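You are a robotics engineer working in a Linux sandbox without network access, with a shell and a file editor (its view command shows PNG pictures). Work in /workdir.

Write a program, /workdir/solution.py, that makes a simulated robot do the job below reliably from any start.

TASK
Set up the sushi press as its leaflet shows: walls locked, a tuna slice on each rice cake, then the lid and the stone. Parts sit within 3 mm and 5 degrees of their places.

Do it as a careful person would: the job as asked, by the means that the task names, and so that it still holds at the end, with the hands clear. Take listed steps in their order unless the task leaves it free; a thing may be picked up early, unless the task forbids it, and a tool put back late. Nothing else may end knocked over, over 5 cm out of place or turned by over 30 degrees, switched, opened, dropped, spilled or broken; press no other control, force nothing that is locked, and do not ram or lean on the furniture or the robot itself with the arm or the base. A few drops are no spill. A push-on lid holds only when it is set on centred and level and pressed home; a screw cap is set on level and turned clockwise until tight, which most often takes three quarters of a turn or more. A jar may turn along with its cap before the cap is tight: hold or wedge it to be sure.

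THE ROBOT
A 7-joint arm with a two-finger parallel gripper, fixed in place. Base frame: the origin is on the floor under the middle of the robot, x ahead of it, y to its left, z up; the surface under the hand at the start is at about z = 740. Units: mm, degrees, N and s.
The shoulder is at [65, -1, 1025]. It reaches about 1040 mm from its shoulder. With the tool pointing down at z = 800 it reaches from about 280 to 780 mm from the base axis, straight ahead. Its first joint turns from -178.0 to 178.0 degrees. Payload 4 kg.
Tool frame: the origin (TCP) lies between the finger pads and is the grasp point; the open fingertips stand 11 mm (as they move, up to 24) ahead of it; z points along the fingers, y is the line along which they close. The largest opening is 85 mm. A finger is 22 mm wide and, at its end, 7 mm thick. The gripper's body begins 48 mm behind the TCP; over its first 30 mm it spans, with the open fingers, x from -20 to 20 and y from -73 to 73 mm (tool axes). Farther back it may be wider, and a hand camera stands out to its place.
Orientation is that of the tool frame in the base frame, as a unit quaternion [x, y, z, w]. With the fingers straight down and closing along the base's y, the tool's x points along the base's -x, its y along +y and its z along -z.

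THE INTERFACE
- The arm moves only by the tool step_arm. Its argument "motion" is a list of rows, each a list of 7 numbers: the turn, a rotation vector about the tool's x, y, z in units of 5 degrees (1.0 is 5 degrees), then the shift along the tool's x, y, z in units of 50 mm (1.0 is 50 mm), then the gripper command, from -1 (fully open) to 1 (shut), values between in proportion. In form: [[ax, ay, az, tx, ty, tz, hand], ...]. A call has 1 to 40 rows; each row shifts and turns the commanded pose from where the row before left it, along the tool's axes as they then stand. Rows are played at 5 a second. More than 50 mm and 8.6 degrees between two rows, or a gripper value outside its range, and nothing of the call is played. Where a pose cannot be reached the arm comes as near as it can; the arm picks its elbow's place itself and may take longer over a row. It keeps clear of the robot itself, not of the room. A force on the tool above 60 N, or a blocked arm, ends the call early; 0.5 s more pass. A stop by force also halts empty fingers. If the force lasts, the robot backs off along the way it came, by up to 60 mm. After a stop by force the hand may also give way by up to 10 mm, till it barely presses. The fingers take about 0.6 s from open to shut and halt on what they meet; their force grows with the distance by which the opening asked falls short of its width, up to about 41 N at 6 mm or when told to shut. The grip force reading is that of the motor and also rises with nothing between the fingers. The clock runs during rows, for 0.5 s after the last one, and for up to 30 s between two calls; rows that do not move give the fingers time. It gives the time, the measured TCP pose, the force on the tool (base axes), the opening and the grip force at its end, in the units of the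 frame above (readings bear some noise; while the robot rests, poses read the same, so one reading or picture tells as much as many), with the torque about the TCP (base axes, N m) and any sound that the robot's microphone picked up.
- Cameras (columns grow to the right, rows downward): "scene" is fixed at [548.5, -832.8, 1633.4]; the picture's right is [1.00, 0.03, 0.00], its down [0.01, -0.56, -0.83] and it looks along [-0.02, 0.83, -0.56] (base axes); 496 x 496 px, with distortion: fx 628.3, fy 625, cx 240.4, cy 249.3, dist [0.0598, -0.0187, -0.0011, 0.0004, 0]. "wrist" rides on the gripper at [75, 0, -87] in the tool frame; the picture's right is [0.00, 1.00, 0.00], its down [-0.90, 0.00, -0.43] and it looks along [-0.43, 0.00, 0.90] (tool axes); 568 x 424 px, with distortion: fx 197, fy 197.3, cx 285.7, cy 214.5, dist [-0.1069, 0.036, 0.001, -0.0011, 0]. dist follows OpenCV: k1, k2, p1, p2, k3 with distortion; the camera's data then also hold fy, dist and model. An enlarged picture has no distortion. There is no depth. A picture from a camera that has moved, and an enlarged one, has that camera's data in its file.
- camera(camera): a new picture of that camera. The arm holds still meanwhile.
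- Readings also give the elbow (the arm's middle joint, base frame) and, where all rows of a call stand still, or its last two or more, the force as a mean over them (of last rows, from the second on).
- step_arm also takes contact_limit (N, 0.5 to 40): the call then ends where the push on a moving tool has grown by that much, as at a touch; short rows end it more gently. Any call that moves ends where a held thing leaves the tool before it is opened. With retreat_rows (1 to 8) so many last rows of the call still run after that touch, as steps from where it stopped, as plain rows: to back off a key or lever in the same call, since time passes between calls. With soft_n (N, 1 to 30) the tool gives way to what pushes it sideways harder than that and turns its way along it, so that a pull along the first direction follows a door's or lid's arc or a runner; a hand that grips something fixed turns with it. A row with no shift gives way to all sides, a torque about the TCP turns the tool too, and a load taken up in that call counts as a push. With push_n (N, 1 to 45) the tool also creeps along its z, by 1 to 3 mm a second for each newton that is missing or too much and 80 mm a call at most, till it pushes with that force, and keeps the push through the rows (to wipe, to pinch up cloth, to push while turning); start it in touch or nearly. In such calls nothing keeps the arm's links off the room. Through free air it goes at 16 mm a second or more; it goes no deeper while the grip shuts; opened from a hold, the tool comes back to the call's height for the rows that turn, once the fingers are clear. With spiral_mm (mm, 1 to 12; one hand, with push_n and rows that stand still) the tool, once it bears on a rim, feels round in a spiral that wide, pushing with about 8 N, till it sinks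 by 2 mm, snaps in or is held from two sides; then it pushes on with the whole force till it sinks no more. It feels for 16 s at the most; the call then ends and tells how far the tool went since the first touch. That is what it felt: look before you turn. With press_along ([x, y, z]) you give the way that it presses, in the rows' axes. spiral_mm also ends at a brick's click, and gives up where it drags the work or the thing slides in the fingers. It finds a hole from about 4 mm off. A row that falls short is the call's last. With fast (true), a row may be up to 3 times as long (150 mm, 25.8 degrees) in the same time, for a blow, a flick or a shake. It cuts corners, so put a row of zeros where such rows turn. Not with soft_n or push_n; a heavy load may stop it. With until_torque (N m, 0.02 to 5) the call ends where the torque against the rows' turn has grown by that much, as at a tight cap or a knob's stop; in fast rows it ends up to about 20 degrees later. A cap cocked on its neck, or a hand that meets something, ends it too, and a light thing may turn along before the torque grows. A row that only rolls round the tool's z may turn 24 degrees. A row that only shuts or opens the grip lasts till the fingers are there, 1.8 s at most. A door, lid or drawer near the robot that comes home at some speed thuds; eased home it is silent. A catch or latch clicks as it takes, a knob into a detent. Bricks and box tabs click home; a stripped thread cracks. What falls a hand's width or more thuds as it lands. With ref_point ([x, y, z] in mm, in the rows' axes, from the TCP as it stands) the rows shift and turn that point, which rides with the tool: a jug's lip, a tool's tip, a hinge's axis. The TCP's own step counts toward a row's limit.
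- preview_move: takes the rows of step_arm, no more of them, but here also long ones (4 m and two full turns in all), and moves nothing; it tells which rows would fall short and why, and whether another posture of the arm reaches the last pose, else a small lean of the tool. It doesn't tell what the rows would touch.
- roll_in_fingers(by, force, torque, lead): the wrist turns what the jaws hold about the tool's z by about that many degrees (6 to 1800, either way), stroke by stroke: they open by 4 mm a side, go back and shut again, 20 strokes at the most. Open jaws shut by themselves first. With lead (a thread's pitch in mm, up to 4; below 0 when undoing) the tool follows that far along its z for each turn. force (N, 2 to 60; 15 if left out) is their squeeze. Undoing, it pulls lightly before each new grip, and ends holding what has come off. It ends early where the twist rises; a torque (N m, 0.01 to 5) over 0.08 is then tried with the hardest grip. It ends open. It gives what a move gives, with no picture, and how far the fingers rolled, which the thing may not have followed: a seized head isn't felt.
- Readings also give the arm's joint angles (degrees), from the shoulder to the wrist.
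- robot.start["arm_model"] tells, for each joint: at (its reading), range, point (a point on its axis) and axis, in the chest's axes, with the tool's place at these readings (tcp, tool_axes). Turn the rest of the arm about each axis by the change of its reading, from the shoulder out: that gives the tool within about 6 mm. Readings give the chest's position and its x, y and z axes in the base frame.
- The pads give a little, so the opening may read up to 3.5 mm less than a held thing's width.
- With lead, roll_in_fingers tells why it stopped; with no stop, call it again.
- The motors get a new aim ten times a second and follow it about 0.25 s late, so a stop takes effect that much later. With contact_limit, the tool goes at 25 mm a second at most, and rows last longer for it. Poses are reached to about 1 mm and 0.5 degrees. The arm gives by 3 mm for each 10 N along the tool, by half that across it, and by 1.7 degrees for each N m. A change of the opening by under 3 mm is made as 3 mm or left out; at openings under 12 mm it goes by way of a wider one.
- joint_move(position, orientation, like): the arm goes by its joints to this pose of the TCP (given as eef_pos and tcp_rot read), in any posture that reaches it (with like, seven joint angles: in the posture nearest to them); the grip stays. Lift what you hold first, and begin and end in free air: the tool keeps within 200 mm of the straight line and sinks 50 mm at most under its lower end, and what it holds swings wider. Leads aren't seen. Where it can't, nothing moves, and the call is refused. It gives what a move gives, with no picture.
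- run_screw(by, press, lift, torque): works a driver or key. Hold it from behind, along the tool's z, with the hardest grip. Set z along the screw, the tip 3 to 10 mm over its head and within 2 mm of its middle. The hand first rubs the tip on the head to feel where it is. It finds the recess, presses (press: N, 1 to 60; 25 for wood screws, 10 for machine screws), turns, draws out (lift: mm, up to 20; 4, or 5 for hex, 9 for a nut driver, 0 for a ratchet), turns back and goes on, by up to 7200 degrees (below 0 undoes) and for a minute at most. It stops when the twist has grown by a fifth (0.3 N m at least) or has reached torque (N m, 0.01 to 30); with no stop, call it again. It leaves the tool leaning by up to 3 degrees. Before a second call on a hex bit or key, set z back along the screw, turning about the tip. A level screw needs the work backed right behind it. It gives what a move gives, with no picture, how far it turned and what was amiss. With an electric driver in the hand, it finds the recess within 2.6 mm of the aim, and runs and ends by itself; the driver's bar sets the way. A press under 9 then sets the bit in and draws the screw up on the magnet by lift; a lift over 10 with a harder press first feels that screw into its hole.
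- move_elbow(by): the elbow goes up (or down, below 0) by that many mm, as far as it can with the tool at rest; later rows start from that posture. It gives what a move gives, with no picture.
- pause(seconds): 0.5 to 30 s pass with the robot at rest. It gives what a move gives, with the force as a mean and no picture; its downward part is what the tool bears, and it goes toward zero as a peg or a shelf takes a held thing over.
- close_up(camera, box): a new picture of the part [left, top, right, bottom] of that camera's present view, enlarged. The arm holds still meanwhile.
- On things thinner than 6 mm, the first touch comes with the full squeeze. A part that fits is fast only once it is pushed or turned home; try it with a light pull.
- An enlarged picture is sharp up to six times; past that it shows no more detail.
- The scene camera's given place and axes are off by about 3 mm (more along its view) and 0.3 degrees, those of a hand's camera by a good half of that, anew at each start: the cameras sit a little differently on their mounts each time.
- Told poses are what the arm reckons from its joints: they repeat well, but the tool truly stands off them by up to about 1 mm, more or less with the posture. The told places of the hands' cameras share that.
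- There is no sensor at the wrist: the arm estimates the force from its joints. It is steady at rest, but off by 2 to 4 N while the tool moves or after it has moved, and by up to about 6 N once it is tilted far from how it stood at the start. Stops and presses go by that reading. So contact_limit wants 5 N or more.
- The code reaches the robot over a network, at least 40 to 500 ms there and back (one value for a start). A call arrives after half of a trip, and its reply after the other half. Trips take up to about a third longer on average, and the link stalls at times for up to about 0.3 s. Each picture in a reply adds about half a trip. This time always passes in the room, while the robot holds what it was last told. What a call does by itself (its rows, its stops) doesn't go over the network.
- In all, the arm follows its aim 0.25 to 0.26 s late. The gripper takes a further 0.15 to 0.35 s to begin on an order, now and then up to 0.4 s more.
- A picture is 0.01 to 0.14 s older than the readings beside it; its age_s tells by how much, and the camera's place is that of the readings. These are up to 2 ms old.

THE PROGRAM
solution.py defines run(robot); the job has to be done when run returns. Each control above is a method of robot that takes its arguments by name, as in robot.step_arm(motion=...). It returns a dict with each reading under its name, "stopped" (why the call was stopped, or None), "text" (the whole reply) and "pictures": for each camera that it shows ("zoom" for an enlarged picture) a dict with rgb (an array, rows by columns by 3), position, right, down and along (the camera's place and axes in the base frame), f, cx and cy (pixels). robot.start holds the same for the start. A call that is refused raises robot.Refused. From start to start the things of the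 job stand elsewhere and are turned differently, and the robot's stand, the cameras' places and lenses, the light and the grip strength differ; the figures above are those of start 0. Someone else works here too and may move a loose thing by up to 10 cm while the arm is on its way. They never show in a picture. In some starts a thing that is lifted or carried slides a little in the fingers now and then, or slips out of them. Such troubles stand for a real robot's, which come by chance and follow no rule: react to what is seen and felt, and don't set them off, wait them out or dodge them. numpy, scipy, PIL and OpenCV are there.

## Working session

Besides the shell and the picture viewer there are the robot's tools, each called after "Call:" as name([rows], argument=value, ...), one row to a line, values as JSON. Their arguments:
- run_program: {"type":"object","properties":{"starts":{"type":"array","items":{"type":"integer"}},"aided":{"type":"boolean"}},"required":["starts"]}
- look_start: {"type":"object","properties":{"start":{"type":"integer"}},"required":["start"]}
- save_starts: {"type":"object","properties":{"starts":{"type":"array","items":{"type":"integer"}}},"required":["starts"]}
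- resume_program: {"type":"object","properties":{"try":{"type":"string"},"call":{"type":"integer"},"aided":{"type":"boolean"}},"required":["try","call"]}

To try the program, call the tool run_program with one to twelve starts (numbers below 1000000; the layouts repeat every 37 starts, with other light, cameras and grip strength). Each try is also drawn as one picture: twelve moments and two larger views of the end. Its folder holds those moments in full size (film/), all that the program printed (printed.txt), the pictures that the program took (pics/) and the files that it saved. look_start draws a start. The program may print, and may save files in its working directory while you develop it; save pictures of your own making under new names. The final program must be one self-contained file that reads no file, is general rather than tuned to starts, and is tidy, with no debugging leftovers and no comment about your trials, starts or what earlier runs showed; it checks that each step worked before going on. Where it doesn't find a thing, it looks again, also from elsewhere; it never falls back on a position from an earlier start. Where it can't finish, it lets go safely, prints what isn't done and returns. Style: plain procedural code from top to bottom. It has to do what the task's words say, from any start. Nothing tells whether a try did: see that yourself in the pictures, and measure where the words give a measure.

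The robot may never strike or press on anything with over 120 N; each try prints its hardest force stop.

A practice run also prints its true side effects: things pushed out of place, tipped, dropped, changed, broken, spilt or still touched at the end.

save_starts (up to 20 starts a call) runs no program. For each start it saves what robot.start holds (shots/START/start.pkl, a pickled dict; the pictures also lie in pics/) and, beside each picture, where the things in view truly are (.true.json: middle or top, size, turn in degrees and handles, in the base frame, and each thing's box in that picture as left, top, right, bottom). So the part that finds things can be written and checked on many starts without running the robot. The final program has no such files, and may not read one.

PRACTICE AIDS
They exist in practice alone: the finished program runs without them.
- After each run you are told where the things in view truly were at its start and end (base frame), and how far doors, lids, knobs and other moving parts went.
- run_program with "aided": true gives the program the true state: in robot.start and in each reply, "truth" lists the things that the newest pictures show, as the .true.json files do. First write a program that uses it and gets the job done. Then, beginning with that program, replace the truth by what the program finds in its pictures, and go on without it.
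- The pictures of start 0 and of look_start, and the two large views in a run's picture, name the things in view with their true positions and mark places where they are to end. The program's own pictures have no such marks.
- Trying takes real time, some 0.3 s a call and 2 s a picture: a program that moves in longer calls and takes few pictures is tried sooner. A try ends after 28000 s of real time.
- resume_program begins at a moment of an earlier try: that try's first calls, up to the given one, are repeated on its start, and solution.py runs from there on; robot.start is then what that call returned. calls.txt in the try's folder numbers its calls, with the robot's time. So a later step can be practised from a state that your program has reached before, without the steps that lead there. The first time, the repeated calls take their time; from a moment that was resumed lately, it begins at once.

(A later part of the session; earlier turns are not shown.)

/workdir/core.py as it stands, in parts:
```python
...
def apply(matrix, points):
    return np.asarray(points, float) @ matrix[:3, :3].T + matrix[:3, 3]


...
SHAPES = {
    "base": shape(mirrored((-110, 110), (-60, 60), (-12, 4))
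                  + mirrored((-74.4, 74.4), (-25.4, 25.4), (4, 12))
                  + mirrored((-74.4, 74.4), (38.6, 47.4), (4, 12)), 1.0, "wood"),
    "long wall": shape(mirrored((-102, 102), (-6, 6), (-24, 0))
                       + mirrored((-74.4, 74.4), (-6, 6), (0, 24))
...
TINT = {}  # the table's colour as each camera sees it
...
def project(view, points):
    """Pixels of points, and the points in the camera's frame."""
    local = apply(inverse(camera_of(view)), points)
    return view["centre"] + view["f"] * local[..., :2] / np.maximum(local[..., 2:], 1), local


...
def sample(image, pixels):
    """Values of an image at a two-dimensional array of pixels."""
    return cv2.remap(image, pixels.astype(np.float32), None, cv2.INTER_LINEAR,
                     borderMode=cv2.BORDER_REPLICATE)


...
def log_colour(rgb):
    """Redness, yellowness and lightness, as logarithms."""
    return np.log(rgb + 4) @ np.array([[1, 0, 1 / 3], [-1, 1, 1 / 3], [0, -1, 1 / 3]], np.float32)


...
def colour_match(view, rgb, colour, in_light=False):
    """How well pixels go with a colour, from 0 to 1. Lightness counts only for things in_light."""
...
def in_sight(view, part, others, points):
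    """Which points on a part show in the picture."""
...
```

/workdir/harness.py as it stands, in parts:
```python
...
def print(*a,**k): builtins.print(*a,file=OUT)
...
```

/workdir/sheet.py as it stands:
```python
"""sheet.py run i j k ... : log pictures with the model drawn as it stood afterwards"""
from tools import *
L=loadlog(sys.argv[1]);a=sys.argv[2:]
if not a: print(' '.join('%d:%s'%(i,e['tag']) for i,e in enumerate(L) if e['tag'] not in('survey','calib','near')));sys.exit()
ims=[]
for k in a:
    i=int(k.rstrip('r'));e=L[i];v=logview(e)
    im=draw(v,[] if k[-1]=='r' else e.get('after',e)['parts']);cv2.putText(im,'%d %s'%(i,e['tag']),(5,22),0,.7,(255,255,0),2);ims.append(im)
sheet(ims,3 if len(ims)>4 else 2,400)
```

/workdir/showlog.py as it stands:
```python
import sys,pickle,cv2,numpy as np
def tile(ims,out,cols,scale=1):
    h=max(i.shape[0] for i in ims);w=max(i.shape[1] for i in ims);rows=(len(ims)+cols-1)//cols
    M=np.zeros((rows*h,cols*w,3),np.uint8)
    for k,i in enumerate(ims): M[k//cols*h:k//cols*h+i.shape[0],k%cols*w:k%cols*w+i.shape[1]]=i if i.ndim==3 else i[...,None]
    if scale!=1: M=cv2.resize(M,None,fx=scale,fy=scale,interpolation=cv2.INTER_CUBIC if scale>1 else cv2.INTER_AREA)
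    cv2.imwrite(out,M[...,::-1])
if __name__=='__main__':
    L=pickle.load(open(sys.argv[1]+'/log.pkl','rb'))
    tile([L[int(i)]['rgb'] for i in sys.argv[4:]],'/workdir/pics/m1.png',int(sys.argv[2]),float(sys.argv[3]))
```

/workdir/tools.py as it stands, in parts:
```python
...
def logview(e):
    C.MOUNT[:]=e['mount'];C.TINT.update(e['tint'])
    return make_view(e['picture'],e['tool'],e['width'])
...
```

```bash
cd /workdir && grep -n -v -E "^       " runs/038_start128/log.txt | awk -F'[][]' '$2>440 && $2<800' | grep -v -E "opening|  press" | cut -c1-190 | sed -n 1,60p
```

```text
129:[ 448.5]   feel short 0.34 side [ 0.29  0.71 -0.13] F [-0.5, 0.3, 1.8] 
130:[ 448.5]   hover [561.75 406.02 801.21] yaw -77.35 tilt 34.05 s0.93  joints [52. 44.  6. 98. 56. 18.  3.]
132:[ 454.3]   in hand True s0.90  slid(tool) [ 0.16  0.2  -0.24] [0.04 0.19 0.13] w 12.2 f 41.7 joints [ 29.  56. -26.  53.  22.  74.  52.]
134:[ 460.3]   feel short 20.15 side [ -0.56  -0.53 -20.15] F [-1.6, -0.5, 1.8] stopped in row 13: the force on the tool changed by as much as was asked; the commanded pose now lies on the r
135:[ 461.3]   feel short 1.14 side [ 1.08  0.42 -0.  ] F [-1.9, -0.6, 1.3] 
136:[ 463.2]   feel short 20.23 side [ -0.49  -0.82 -20.25] F [0.1, 0.3, 2.4] stopped in row 5: the force on the tool changed by as much as was asked; the commanded pose now lies on the row'
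137:[ 464.9]   in hand True s0.88  slid(tool) [ 0.22 -0.09  4.13] [ 0.02 -0.31 -0.09] w 12.2 f 41.6 joints [ 29.  57. -26.  52.  22.  76.  53.]
139:[ 466.5]   in hand True s0.90  slid(tool) [ 0.44 -0.07  0.32] [ 0.03  0.19 -0.08] w 12.2 f 42.1 joints [ 29.  56. -26.  52.  22.  75.  53.]
141:[ 474.8]   feel short 15.55 side [ -0.12  -0.43 -15.54] F [0.0, -0.4, 1.1] stopped in row 14: the force on the tool changed by as much as was asked; the commanded pose now lies on the ro
144:[ 486.2] SITS 2 short wall False rel [81.42 -0.42 29.12] rot [ -0.12   0.02 -90.28] s0.52 
147:[ 497.4] look_near [559.6  405.28 781.25] cpu 4
159:[ 497.4] missing []
160:[ 506.5] inspect short wall True [559.73 405.09 782.05] yaw -77.44 tilt 0.00 s0.94
161:[ 514.8] inspect short wall True [232.92 606.93 773.03] yaw 128.29 tilt 0.00 s0.95
162:[ 514.8] plan True cpu 0.0 cost 2.5 lack 0.7 width 12 open 30 release 24 lift 0.0 grip [-0.   0.  26.5] from [ 74. 631. 800.   0.   0.  54.] to [ 47. 503. 807.   0.  -0.  55.]
163:[ 524.5]   feel short -0.24 side [-0.99  0.43  0.23] F [0.8, 0.7, 0.0] 
164:[ 524.5]   hover [232.81 607.23 773.03] yaw 128.21 tilt 0.01 s0.95  joints [ 63.  60. -26.  60.  25.  65.  40.]
166:[ 529.6] CHAOS drop short wall [-178.25  249.97   95.31]
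169:[ 532.5] STILL False
171:[ 532.5] STILL False
173:[ 548.2] look_near [250.73 592.19 847.63] cpu 4
184:[ 548.2] missing []
185:[ 557.1] inspect short wall True [234.81 580.56 767.05] yaw -50.84 tilt 75.00 s0.87
186:[ 557.1] plan False cpu 3.0 cost 33.4 lack 0.7 width 48 open 66 release 60 lift 0.0 grip [ 1.99 15.99  0.  ] from [  73.  609.  783.   42.  -14. -130.] to [ 29. 449. 792.  39. -22.  61.]
187:[ 572.5]   feel short -0.53 side [0.56 0.27 0.45] F [0.1, -1.0, -2.0] 
188:[ 572.5]   hover [235.71 579.3  766.94] yaw -50.97 tilt 75.03 s0.95  joints [ 48.  60.  -6.  78. -49.  56. -76.]
190:[ 584.2]   in hand True s0.76  slid(tool) [-0.05  0.03 -0.24] [-0.   -0.4   0.02] w 48.3 f 41.9 joints [-33.  58. -49. 116. -16.  19. 106.]
191:[ 590.7]   feel short 15.64 side [  0.19  -0.07 -15.64] F [1.0, -1.1, -0.4] stopped in row 3: the force on the tool changed by as much as was asked; the commanded pose now lies on the ro
193:[ 606.2] inspect short wall True [451.57 234.2  790.66] yaw -43.66 tilt 90.01 s0.92
194:[ 606.2] plan False cpu 0.5 cost 13.4 lack 0.7 width 12 open 30 release 24 lift 0.0 grip [-0.9  0.  27.1] from [ 29. 479. 790.  24.  38. -32.] to [ 31. 457. 791. -23. -39. -31.]
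195:[ 617.6]   feel short 0.23 side [-0.36  0.44  0.06] F [-0.5, -1.1, 0.7] 
196:[ 617.6]   hover [452.17 233.69 790.66] yaw -85.83 tilt 90.01 s0.66  joints [ 24.  72.  15.  47. -27. 106. -14.]
198:[ 627.5]   in hand True s0.68  slid(tool) [ 6.86 -0.02  5.31] [-0.01 17.95 -0.01] w 12.2 f 41.6 joints [ 86.  50.  47. 137.  -9. -23. -51.]
199:[ 629.9]   in hand False s0.46  slid(tool) [0. 0. 0.] [0. 0. 0.] w 12.2 f 41.8 joints [ 65.  36.  31. 126.   4.   1. -46.]
201:[ 629.9]   in hand False s0.41  slid(tool) [0. 0. 0.] [0. 0. 0.] w 12.2 f 41.8 joints [ 65.  36.  31. 126.   4.   1. -46.]
202:[ 629.9] STILL False
203:[ 637.2]   feel short 17.48 side [ -0.53  -0.09 -17.49] F [-0.9, 0.3, 0.9] stopped in row 6: the force on the tool changed by as much as was asked; the commanded pose now lies on the row
206:[ 651.4] look_near [452.89 233.73 776.48] cpu 36
217:[ 651.4] missing []
218:[ 687.1] inspect short wall False [442.3  413.   837.31] yaw 22.15 tilt 58.16 s0.23
221:[ 698.6] look_near [442.3  413.   837.31] cpu 39
232:[ 698.6] missing []
233:[ 734.2] inspect short wall False [450.83 239.66 763.7 ] yaw -150.41 tilt 14.58 s0.30
236:[ 744.9] look_near [450.83 239.66 763.7 ] cpu 35
247:[ 744.9] missing []
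248:[ 780.5] inspect short wall False [476.78 427.86 780.43] yaw 12.39 tilt 8.82 s0.44
253:[ 791.7] look_near [476.78 427.86 780.43] cpu 131
263:[ 791.7] missing ['long wall', 'short wall', 'short wall']
```

```bash
cd /workdir && export OMP_NUM_THREADS=1 OPENBLAS_NUM_THREADS=1 && grep -n -E "look_near|^       short wall|inspect|missing|The " runs/038_start128/log.txt | awk -F: '$1>200 && $1<420' | cut -c1-120; ls runs/038_start128 | grep -E "^o(0[89]|1[01])" | tr '\n' ' '
```

```text
206:[ 651.4] look_near [452.89 233.73 776.48] cpu 36
216:       short wall [443.07 413.84 836.63] yaw 23.21 tilt 60.15 s0.62
217:[ 651.4] missing []
218:[ 687.1] inspect short wall False [442.3  413.   837.31] yaw 22.15 tilt 58.16 s0.23
221:[ 698.6] look_near [442.3  413.   837.31] cpu 39
231:       short wall [450.77 240.22 764.37] yaw -152.10 tilt 15.70 s0.71
232:[ 698.6] missing []
233:[ 734.2] inspect short wall False [450.83 239.66 763.7 ] yaw -150.41 tilt 14.58 s0.30
236:[ 744.9] look_near [450.83 239.66 763.7 ] cpu 35
246:       short wall [475.83 430.12 784.87] yaw 12.54 tilt 2.72 s0.82
247:[ 744.9] missing []
248:[ 780.5] inspect short wall False [476.78 427.86 780.43] yaw 12.39 tilt 8.82 s0.44
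251:The long wall has left its place
252:The short wall has left its place
253:[ 791.7] look_near [476.78 427.86 780.43] cpu 131
263:[ 791.7] missing ['long wall', 'short wall', 'short wall']
265:[ 834.1] look_near [479.89 387.19 751.96] cpu 112
276:       short wall [559.53 405.44 780.73] yaw 102.47 tilt 0.07 s0.71
277:[ 834.1] missing ['short wall']
288:       short wall [559.53 405.44 780.73] yaw 102.47 tilt 0.07 s0.71
289:[ 899.5] missing ['short wall']
300:       short wall [559.53 405.44 780.73] yaw 102.47 tilt 0.07 s0.71
301:[ 943.6] missing ['short wall']
302:[ 959.6] inspect short wall True [559.61 405.18 781.29] yaw 102.56 tilt 0.00 s0.74
303:[ 966.5] inspect long wall True [487.59 357.1  780.91] yaw 12.47 tilt 0.00 s0.96
305:[ 979.3] look_near [401.02 369.9  779.97] cpu 44
315:       short wall [447.63 244.68 764.01] yaw 29.61 tilt 1.99 s0.60
316:[ 979.3] missing []
317:[1015.2] inspect short wall False [449.25 243.44 763.42] yaw 29.78 tilt 5.24 s0.17
320:[1026.7] look_near [449.25 243.44 763.42] cpu 36
330:       short wall [471.46 429.59 793.9 ] yaw 12.77 tilt 0.44 s0.80
331:[1026.7] missing []
332:[1062.9] inspect short wall False [472.28 428.4  794.8 ] yaw 12.47 tilt 3.92 s0.28
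335:[1075.0] look_near [472.28 428.4  794.8 ] cpu 40
345:[1075.0] missing ['short wall']
347:[1115.6] look_near [480.04 387.55 751.97] cpu 38
357:[1115.6] missing ['short wall']
367:       short wall [453.16 235.48 764.74] yaw 29.57 tilt 179.91 s0.63
368:[1182.1] missing []
369:[1196.2] inspect short wall False [453.38 234.77 764.8 ] yaw 29.58 tilt 0.01 s0.45
372:[1208.6] look_near [453.38 234.77 764.8 ] cpu 35
382:       short wall [456.26 408.69 860.1 ] yaw -172.73 tilt 54.49 s0.71
383:[1208.6] missing []
384:[1244.9] inspect short wall False [455.67 408.79 855.67] yaw -175.36 tilt 56.08 s0.18
387:[1258.4] look_near [455.67 408.79 855.67] cpu 43
397:       short wall [452.29 236.18 758.37] yaw -149.47 tilt 14.46 s0.69
398:[1258.4] missing []
399:[1293.9] inspect short wall False [453.44 234.76 764.32] yaw -150.49 tilt 0.07 s0.55
402:[1306.2] look_near [453.44 234.76 764.32] cpu 4
412:       short wall [453.46 235.34 764.84] yaw -150.47 tilt 0.16 s0.89
413:[1306.2] missing []
414:[1315.5] inspect short wall True [453.34 234.8  764.67] yaw -150.31 tilt 0.00 s0.98
o080_hover.jpg o081_near.jpg o082_near.jpg o083_near.jpg o084_near.jpg o085_inspect.jpg o086_inspect.jpg o087_hover.jpg o088_put.jpg o089_inspect.jpg o090_inspect.jpg o091_hover.jpg o092_put.jpg o093_put.jpg o094_put.jpg o095_near.jpg o096_near.jpg o097_near.jpg o098_near.jpg o099_inspect.jpg o100_inspect.jpg o101_near.jpg o102_near.jpg o103_near.jpg o104_near.jpg o105_inspect.jpg o106_inspect.jpg o107_near.jpg o108_near.jpg o109_near.jpg o110_near.jpg o111_inspect.jpg o112_inspect.jpg o113_near.jpg o114_near.jpg o115_near.jpg o116_near.jpg o117_near.jpg o118_near.jpg o119_near.jpg 
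```

```bash
cd /workdir && export OMP_NUM_THREADS=1 OPENBLAS_NUM_THREADS=1 && python3 sheet.py 038_start128 91 93 95 96 105 106
```

```text
(no output)
```

View /tmp/a.png

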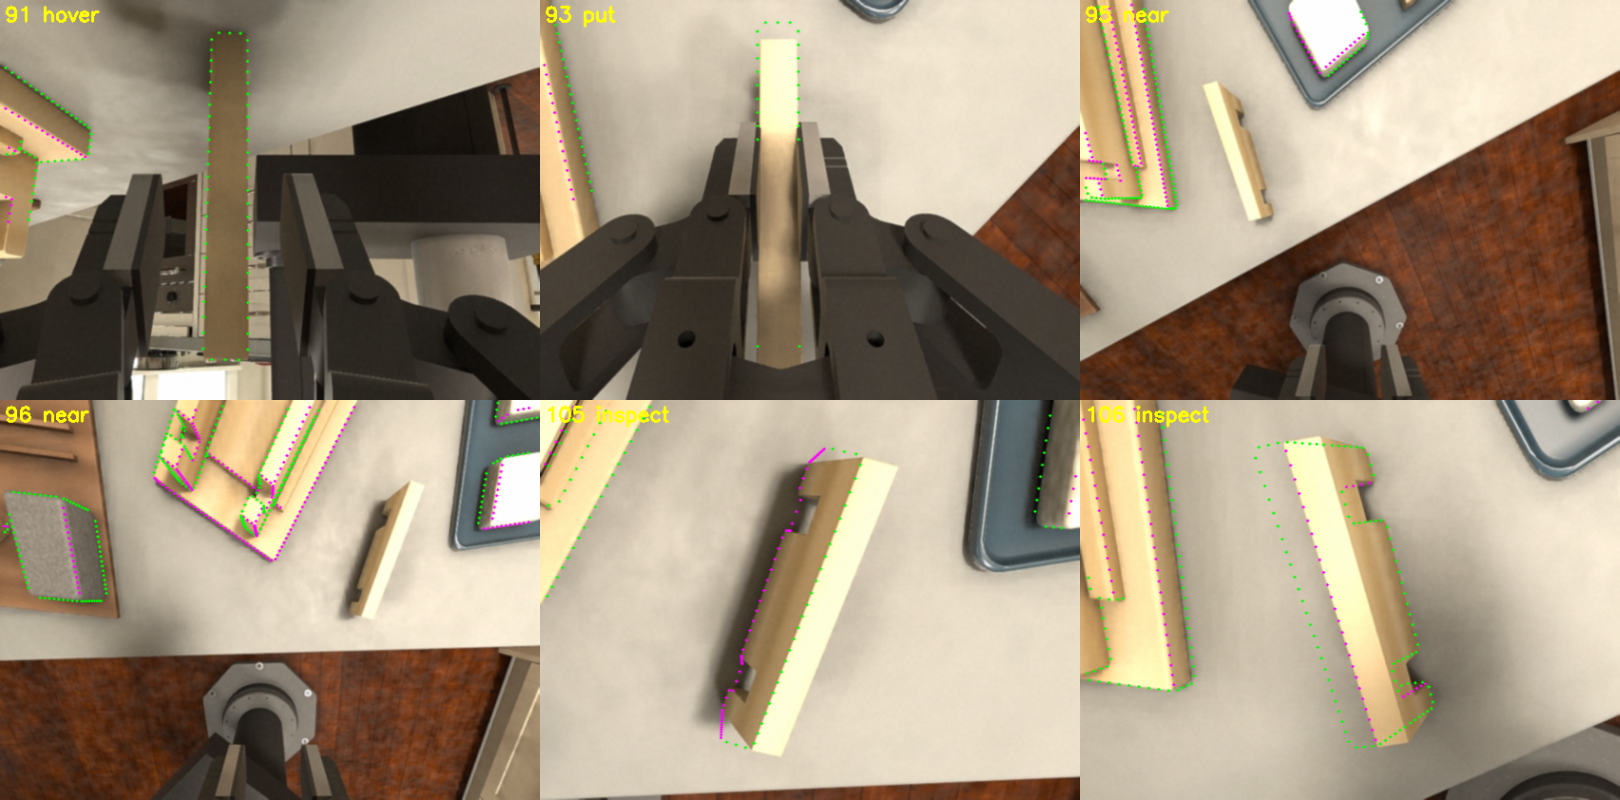

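```bash
cd /workdir && export OMP_NUM_THREADS=1 OPENBLAS_NUM_THREADS=1 && cat > t19.py <<'EOF'
"""colour of the top faces of known parts in the logged pictures: share of clipped pixels, match"""
from tools import *
import glob,collections
for d in sorted(sum((glob.glob('runs/%s*/log.pkl'%p) for p in sys.argv[1:]),[])):
    L=pickle.load(open(d,'rb'));R=collections.defaultdict(list)
    for e in L[20:90]:
        if 'after' not in e or e['tag'] not in('inspect','sits','near'): continue
        v=logview(e);parts=e['after']['parts']
        for p in parts:
            m=SHAPES[p['kind']];n=m['faces'][:,1]@p['pose'][:3,:3].T
            pts=(apply(p['pose'],m['faces'][:,0])+.4*n)[n[:,2]>.5]
            pts=pts[in_sight(v,p,parts,pts)]
            if len(pts)>8:
                rgb=sample(v['rgb'],project(v,pts)[0][None])[0]
                R[m['colour']].append((colour_match(v,rgb,m['colour']).mean(),(rgb.max(1)>250).mean(),*np.median(rgb,0),*np.median(log_colour(rgb)-TINT[False],0)))
    out=''
    for c in ('wood','rice','tuna'):
        a=np.array(R[c]);w=a[np.argsort(a[:,0])[len(a)//20]]
        out+=' | %s clip %.2f p5 %.2f'%(c,a[:,1].mean(),w[0])+(' %s %s'%(w[2:5].round(),w[5:]) if w[0]<.6 else '')
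    print(d[5:17],TINT[False].round(2),out)
EOF
python3 t19.py 035 036 037 038 2>&1 | cut -c1-220
```

```text
035_start101 [0.05 0.1  4.76]  | wood clip 0.00 p5 1.00 | rice clip 0.00 p5 0.95 | tuna clip 0.00 p5 1.00
035_start102 [-0.02  0.09  4.71]  | wood clip 0.00 p5 0.99 | rice clip 0.00 p5 0.98 | tuna clip 0.00 p5 0.73
035_start103 [0.02 0.09 4.85]  | wood clip 0.00 p5 1.00 | rice clip 0.00 p5 1.00 | tuna clip 0.00 p5 0.84
035_start104 [0.01 0.11 4.94]  | wood clip 0.00 p5 1.00 | rice clip 0.06 p5 0.99 | tuna clip 0.01 p5 0.99
035_start105 [-0.03  0.05  4.68]  | wood clip 0.00 p5 0.99 | rice clip 0.00 p5 1.00 | tuna clip 0.00 p5 0.91
035_start109 [-0.03  0.05  5.  ]  | wood clip 0.01 p5 1.00 | rice clip 0.08 p5 1.00 | tuna clip 0.00 p5 1.00
035_start110 [-0.04 -0.01  5.29]  | wood clip 0.43 p5 0.50 [254. 254. 229.] [0.03 0.11 0.23] | rice clip 0.45 p5 1.00 | tuna clip 0.03 p5 0.99
035_start111 [0.05 0.11 4.96]  | wood clip 0.00 p5 1.00 | rice clip 0.03 p5 0.92 | tuna clip 0.00 p5 0.95
036_start112 [-0.04  0.07  4.87]  | wood clip 0.00 p5 1.00 | rice clip 0.00 p5 0.93 | tuna clip 0.00 p5 0.94
036_start113 [0.04 0.12 4.81]  | wood clip 0.00 p5 1.00 | rice clip 0.00 p5 0.98 | tuna clip 0.00 p5 0.98
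036_start114 [0.05 0.1  4.82]  | wood clip 0.00 p5 0.98 | rice clip 0.00 p5 0.94 | tuna clip 0.00 p5 1.00
036_start115 [0.03 0.08 4.97]  | wood clip 0.02 p5 1.00 | rice clip 0.11 p5 1.00 | tuna clip 0.00 p5 1.00
036_start116 [0.03 0.04 5.08]  | wood clip 0.01 p5 1.00 | rice clip 0.13 p5 0.99 | tuna clip 0.00 p5 0.71
036_start117 [0.05 0.1  4.91]  | wood clip 0.00 p5 1.00 | rice clip 0.03 p5 0.99 | tuna clip 0.00 p5 0.98
037_start118 [-0.    0.07  5.1 ]  | wood clip 0.03 p5 1.00 | rice clip 0.12 p5 1.00 | tuna clip 0.00 p5 1.00
037_start119 [-0.06 -0.07  4.83]  | wood clip 0.00 p5 1.00 | rice clip 0.00 p5 0.99 | tuna clip 0.00 p5 0.97
037_start120 [0.06 0.1  5.21]  | wood clip 0.29 p5 0.87 | rice clip 0.66 p5 1.00 | tuna clip 0.12 p5 0.66
037_start121 [0.03 0.06 5.06]  | wood clip 0.01 p5 1.00 | rice clip 0.15 p5 0.83 | tuna clip 0.02 p5 0.93
037_start122 [0.01 0.07 4.91]  | wood clip 0.00 p5 1.00 | rice clip 0.00 p5 0.88 | tuna clip 0.00 p5 0.84
037_start123 [0.05 0.1  5.  ]  | wood clip 0.00 p5 1.00 | rice clip 0.00 p5 1.00 | tuna clip 0.00 p5 0.86
037_start124 [-0.01 -0.01  5.09]  | wood clip 0.00 p5 1.00 | rice clip 0.03 p5 0.88 | tuna clip 0.00 p5 0.83
038_start125 [0.1  0.15 4.76]  | wood clip 0.00 p5 1.00 | rice clip 0.00 p5 1.00 | tuna clip 0.00 p5 0.96
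038_start126 [0.07 0.14 5.27]  | wood clip 0.50 p5 0.80 | rice clip 0.89 p5 0.74 | tuna clip 0.05 p5 0.22 [155. 144. 133.] [-0.03 -0.04 -0.27]
038_start127 [-0.02  0.    4.88]  | wood clip 0.00 p5 1.00 | rice clip 0.00 p5 0.89 | tuna clip 0.00 p5 0.98
038_start128 [0.05 0.1  5.35]  | wood clip 0.48 p5 0.42 [254. 254. 205.] [-0.05  0.11  0.14] | rice clip 0.98 p5 0.97 | tuna clip 0.07 p5 0.91
038_start129 [-0.02  0.03  5.09]  | wood clip 0.01 p5 1.00 | rice clip 0.52 p5 1.00 | tuna clip 0.00 p5 1.00
```

```bash
cd /workdir && cat build.sh && wc -l src/*.py && cat src/a_head.py src/c_fit.py
```

```text
#!/bin/bash
cd /workdir; cat src/[a-z]_*.py > core.py
   72 src/a_head.py
   88 src/b_shapes.py
  195 src/c_fit.py
  231 src/d_find.py
  209 src/e_arm.py
  278 src/f_plan.py
  623 src/g_work.py
 1696 total
"""Sets up the sushi press: long walls, short walls, rice, tuna, lid, stone.

The parts are found and measured by fitting their shapes to pictures of the hand's camera.
A pose is a 4 x 4 matrix in the base frame; lengths are in mm and angles in degrees.
"""
import functools
import itertools
import re

import cv2
import numpy as np
from scipy.spatial import ConvexHull, KDTree
from scipy.spatial.transform import Rotation

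TABLE = 740.0
EX, EY, EZ = np.eye(3)


# ---------------------------------------------------------------- poses

def turn(axis, angle):
    """Rotation matrix of a turn about a unit axis."""
    return Rotation.from_rotvec(np.radians(angle) * np.asarray(axis, float)).as_matrix()


def pose(place=(0, 0, 0), axes=np.eye(3)):
    matrix = np.eye(4)
    matrix[:3, :3], matrix[:3, 3] = axes, place
    return matrix


def inverse(matrix):
    return pose(-matrix[:3, :3].T @ matrix[:3, 3], matrix[:3, :3].T)


def apply(matrix, points):
    return np.asarray(points, float) @ matrix[:3, :3].T + matrix[:3, 3]


def shifted(matrix, by):
    return pose(matrix[:3, 3] + by, matrix[:3, :3])


def unit(vectors):
    return vectors / (np.linalg.norm(vectors, axis=-1, keepdims=True) + 1e-12)


def turn_between(start, end):
    """Rotation vector, in base axes, that takes one pose's axes to the other's."""
    return np.degrees(Rotation.from_matrix(end[:3, :3] @ start[:3, :3].T).as_rotvec())


def nudged(matrix, change):
    """The pose turned about its origin by change[:3] and shifted by change[3:]."""
    axes = Rotation.from_rotvec(np.radians(change[:3])).as_matrix() @ matrix[:3, :3]
    return pose(matrix[:3, 3] + change[3:], 1.5 * axes - 0.5 * axes @ axes.T @ axes)  # kept square


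def levelled(place):
    """The pose with the axis that is nearest to the vertical turned right into it."""
    axis = place[:3, abs(place[2, :3]).argmax()]
    tilt = np.degrees(np.arcsin(np.cross(axis, EZ) * np.sign(axis[2])))
    return nudged(place, np.r_[tilt, 0, 0, 0])


def heading(vector):
    return np.degrees(np.arctan2(vector[1], vector[0]))


def wrapped(angle):
    return (angle + 180) % 360 - 180


# ---------------------------------------------------------------- fitting shapes to pictures

MOUNT = np.zeros(6)  # how the hand's camera sits off its told place, in its own axes
TINT = {}  # the table's colour as each camera sees it


def told_camera(picture):
    axes = np.array([picture[name] for name in ("right", "down", "along")]).T
    return pose(picture["position"], Rotation.from_matrix(axes).as_matrix())


def make_view(picture, tool=None, width=None):
    """A picture without distortion, with its camera's data and the hand's state."""
    rgb, f, cx, cy = picture["rgb"], picture["f"], picture["cx"], picture["cy"]
    if "dist" in picture:
        lens = np.array([[f, 0, cx], [0, picture["fy"], cy], [0, 0, 1]])
        plain = np.array([[f, 0, cx], [0, f, cy], [0, 0, 1]])
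        rgb = cv2.undistort(rgb, lens, np.array(picture["dist"], float), None, plain)
    return {"rgb": cv2.GaussianBlur(rgb.astype(np.float32), (0, 0), 0.8), "f": f,
            "centre": np.array([cx, cy]), "told": told_camera(picture),
            "tool": tool, "width": width}


def camera_of(view):
    return view["told"] if view["tool"] is None else view["told"] @ nudged(np.eye(4), MOUNT)


def project(view, points):
    """Pixels of points, and the points in the camera's frame."""
    local = apply(inverse(camera_of(view)), points)
    return view["centre"] + view["f"] * local[..., :2] / np.maximum(local[..., 2:], 1), local


def in_picture(view, pixels, border=2):
    size = np.array(view["rgb"].shape[1::-1])
    return ((pixels > border) & (pixels < size - 1 - border)).all(-1)


def sample(image, pixels):
    """Values of an image at a two-dimensional array of pixels."""
    return cv2.remap(image, pixels.astype(np.float32), None, cv2.INTER_LINEAR,
                     borderMode=cv2.BORDER_REPLICATE)


def ramp(value, zero, one):
    return np.clip((value - zero) / (one - zero), 0, 1)


def log_colour(rgb):
    """Redness, yellowness and lightness, as logarithms."""
    return np.log(rgb + 4) @ np.array([[1, 0, 1 / 3], [-1, 1, 1 / 3], [0, -1, 1 / 3]], np.float32)


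def learn_tint(views):
    """Takes the commonest grey in one camera's views as the colour of the table."""
    pixels = np.vstack([log_colour(view["rgb"][::4, ::4]).reshape(-1, 3) for view in views])
    greys = pixels[(np.hypot(*pixels[:, :2].T) < 0.22) & (pixels[:, 2] > np.log(50))]
    tint = np.median(greys, 0)
    for _ in range(4):
        tint = np.median(greys[np.argsort(np.hypot(*(greys - tint)[:, :2].T))[:len(greys) // 3]], 0)
    TINT[views[0]["tool"] is None] = tint


def colour_match(view, rgb, colour, in_light=False):
    """How well pixels go with a colour, from 0 to 1. Lightness counts only for things in_light."""
    red, yellow, light = np.moveaxis(log_colour(rgb) - TINT[view["tool"] is None], -1, 0)
    if colour == "wood":
        return (ramp(yellow, 0.08, 0.14) * ramp(red - 0.75 * yellow, 0.08, 0)
                * ramp(red, -0.12, -0.05))
    if colour == "tuna":
        glare = ramp(light, 0.2, 0.35) * ramp(yellow, 0.1, 0.05) * (not in_light)
        return np.maximum(ramp(red - 1.5 * abs(yellow), 0.05, 0.2), glare)
    if colour == "rice":
        pale = ramp(abs(red - 0.04), 0.2, 0.12) * ramp(abs(yellow - 0.04), 0.24, 0.14)
        creamy = 0.7 * ramp(yellow, 0.02, 0.05) * ramp(red, 0.01, 0.03) * ramp(light, -0.9, -0.5)
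        bright = np.maximum(ramp(light, 0.1, 0.25), creamy)
        return pale * bright * ramp(yellow, 0.17, 0.11) if in_light else pale
    plain = ramp(np.hypot(red, yellow), 0.11, 0.06)
    if colour == "table":
        return plain * ramp(light, -0.9, -0.6)
    return plain * ramp(light, 0.1, -0.1) if in_light else ramp(np.hypot(red, yellow), 0.2, 0.1)


def shaded(boxes, place, eye, points, margin=0.0):
    """Which points are hidden from the eye by a solid that stands at this place."""
    back = inverse(place)
    eye = apply(back, eye)
    rays = (apply(back, points) - eye)[:, None, :] + 1e-9
    low, high = (boxes[:, 0] - margin - eye) / rays, (boxes[:, 1] + margin - eye) / rays
    enter, leave = np.minimum(low, high).max(-1), np.maximum(low, high).min(-1)
    return ((enter < leave) & (enter < 1) & (leave > 0)).any(-1)


def in_sight(view, part, others, points):
    """Which points on a part show in the picture."""
    eye = camera_of(view)[:3, 3]
    seen = in_picture(view, project(view, points)[0], 4)
    seen &= ~shaded(SHAPES[part["kind"]]["boxes"], part["pose"], eye, points)
    for other in others:
        if other is not part and seen.any():
            seen[seen] = ~shaded(SHAPES[other["kind"]]["boxes"], other["pose"], eye, points[seen])
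    if view["tool"] is not None:
        seen &= ~shaded(hand_boxes(view["width"]), view["tool"], eye, points, 0.5)
    return seen


def edges_in(view, part, others):
    """The part's edge points in sight: places, directions, worth and indices.

    In the picture, the part lies to the right of each direction.
    """
    model, place = SHAPES[part["kind"]], part["pose"]
    points = apply(place, model["edges"][:, 0])
    along, a, b = (model["edges"][:, k] @ place[:3, :3].T for k in (1, 2, 3))
    to_eye = unit(camera_of(view)[:3, 3] - points)
    facing = np.sort([(to_eye * a).sum(1), (to_eye * b).sum(1)], axis=0)
    outline = facing[0] < 0.0
    weight = np.where(outline, np.where(facing[1] > 0.1, 1.0, 0.3), 0.3 * (facing[0] > 0.1))
    seen = (facing[1] > 0) & (weight > 0) & in_sight(view, part, others, points + 0.4 * (a + b))
    outward = unit(np.cross(along, to_eye))
    side = np.sign((outward * (a + b)).sum(1, keepdims=True))
    outward, along = side * outward, -side * along
    outward[~outline] = unit(a + b)[~outline]
    points = points + model["radius"] * (outward - a - b)
    points -= (model["edges"][:, 0] * part.get("squash", 0)) @ place[:3, :3].T
    return points[seen], along[seen], weight[seen], np.nonzero(seen)[0]


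def match_edges(view, points, along, colour, reach):
    """Looks across each edge for the best step in the picture, up to reach (mm) away.

    Gives the distance to it, its strength, and the direction in which the edge point has to
    go to close that distance, all at the point's depth.
    """
    pixels, local = project(view, points)
    tangent = unit(project(view, points + 0.1 * along)[0] - pixels)
    normal = tangent[:, ::-1] * [1, -1]
    scale = local[:, 2] / view["f"]
    count = int(np.clip(reach / np.median(scale), 2.5, 40) * 2)
    steps = np.arange(-count - 2, count + 3) / 2
    line = pixels[:, None] + steps[None, :, None] * normal[:, None]
    profile = sum(sample(view["rgb"], line + k * tangent[:, None]) for k in (-1.5, 0, 1.5)) / 3
    slope = profile[:, 2:] - profile[:, :-2]
    bright = slope.mean(-1)
    strength = np.sqrt(bright ** 2 + 3 * ((slope - bright[..., None]) ** 2).sum(-1))
    strength /= profile.mean((1, 2))[:, None] + 20
    before, here, after = strength[:, :-2], strength[:, 1:-1], strength[:, 2:]
    inside = sample(view["rgb"], line[:, 2:-2] - 2.5 * normal[:, None])
    sure = 0.25 + 0.75 * colour_match(view, inside, colour)
    worth = here * sure * (here >= before) * (here >= after)
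    worth *= np.exp(-(2.4 * steps[2:-2] / count) ** 2)
    best = (np.arange(len(points)), worth.argmax(1))
    bend = np.minimum(before[best] - 2 * here[best] + after[best], -1e-9)
    found = steps[2:-2][best[1]] + np.clip((before[best] - after[best]) / bend / 4, -0.25, 0.25)
    pull = np.c_[normal, -(normal * local[:, :2]).sum(1) / local[:, 2]]
    return found * scale, (here * sure)[best] * (worth[best] > 0), pull, local


def fit(part, views, others=(), reaches=(6, 4, 2.5, 1.5, 1.2), stiff=None, calibrate=False):
    """Moves a part's pose, and on request the camera's mount, onto the edges in the views.

    stiff tells how far the pose may be off its present one, as spreads of the three turns
    and three shifts in the part's own axes.
    """
    first, colour = part["pose"], SHAPES[part["kind"]]["colour"]
    prior = np.kron(np.eye(2), first[:3, :3].T) / np.array(stiff or [15] * 3 + [15] * 3)[:, None]
    mount_prior = np.diag(1 / np.array([0.2] * 3 + [2.0] * 3)) * (1 if calibrate else 1e4)
    mount_goal = np.zeros(6) if calibrate else MOUNT.copy()
    for reach in reaches:
        rows, gaps, weights = [], [], []
        for view in views:
            points, along, weight, _ = edges_in(view, part, others)
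            if len(points) < 4:
                continue
            gap, strength, pull, local = match_edges(view, points, along, colour, reach)
            way = pull @ camera_of(view)[:3, :3].T
            lever = np.radians(np.cross(points - part["pose"][:3, 3], way))
            rows.append(np.c_[lever, way, -np.radians(np.cross(local, pull)), -pull])
            gaps.append(gap)
            weights.append(0.1 * np.clip(strength / 0.06, 0, 1) ** 2 * weight)
        if not rows:
            return
        rows, gaps, weights = np.vstack(rows), np.concatenate(gaps), np.concatenate(weights)
        held = np.block([[prior, np.zeros((6, 6))], [np.zeros((6, 6)), mount_prior]])
        home = np.r_[turn_between(part["pose"], first), first[:3, 3] - part["pose"][:3, 3],
                     mount_goal - MOUNT]
        change = np.zeros(12)
        for spread_mm in reach * np.array([0.8, 0.5, 0.35, 0.35]):
            trust = weights / (1 + ((gaps - rows @ change) / spread_mm) ** 2) ** 2 / spread_mm
            change = np.linalg.solve((rows.T * trust) @ rows + held.T @ held,
                                     (rows.T * trust) @ gaps + held.T @ held @ home)
        part["pose"] = nudged(part["pose"], change[:6])
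        MOUNT[:] += change[6:] * calibrate
```

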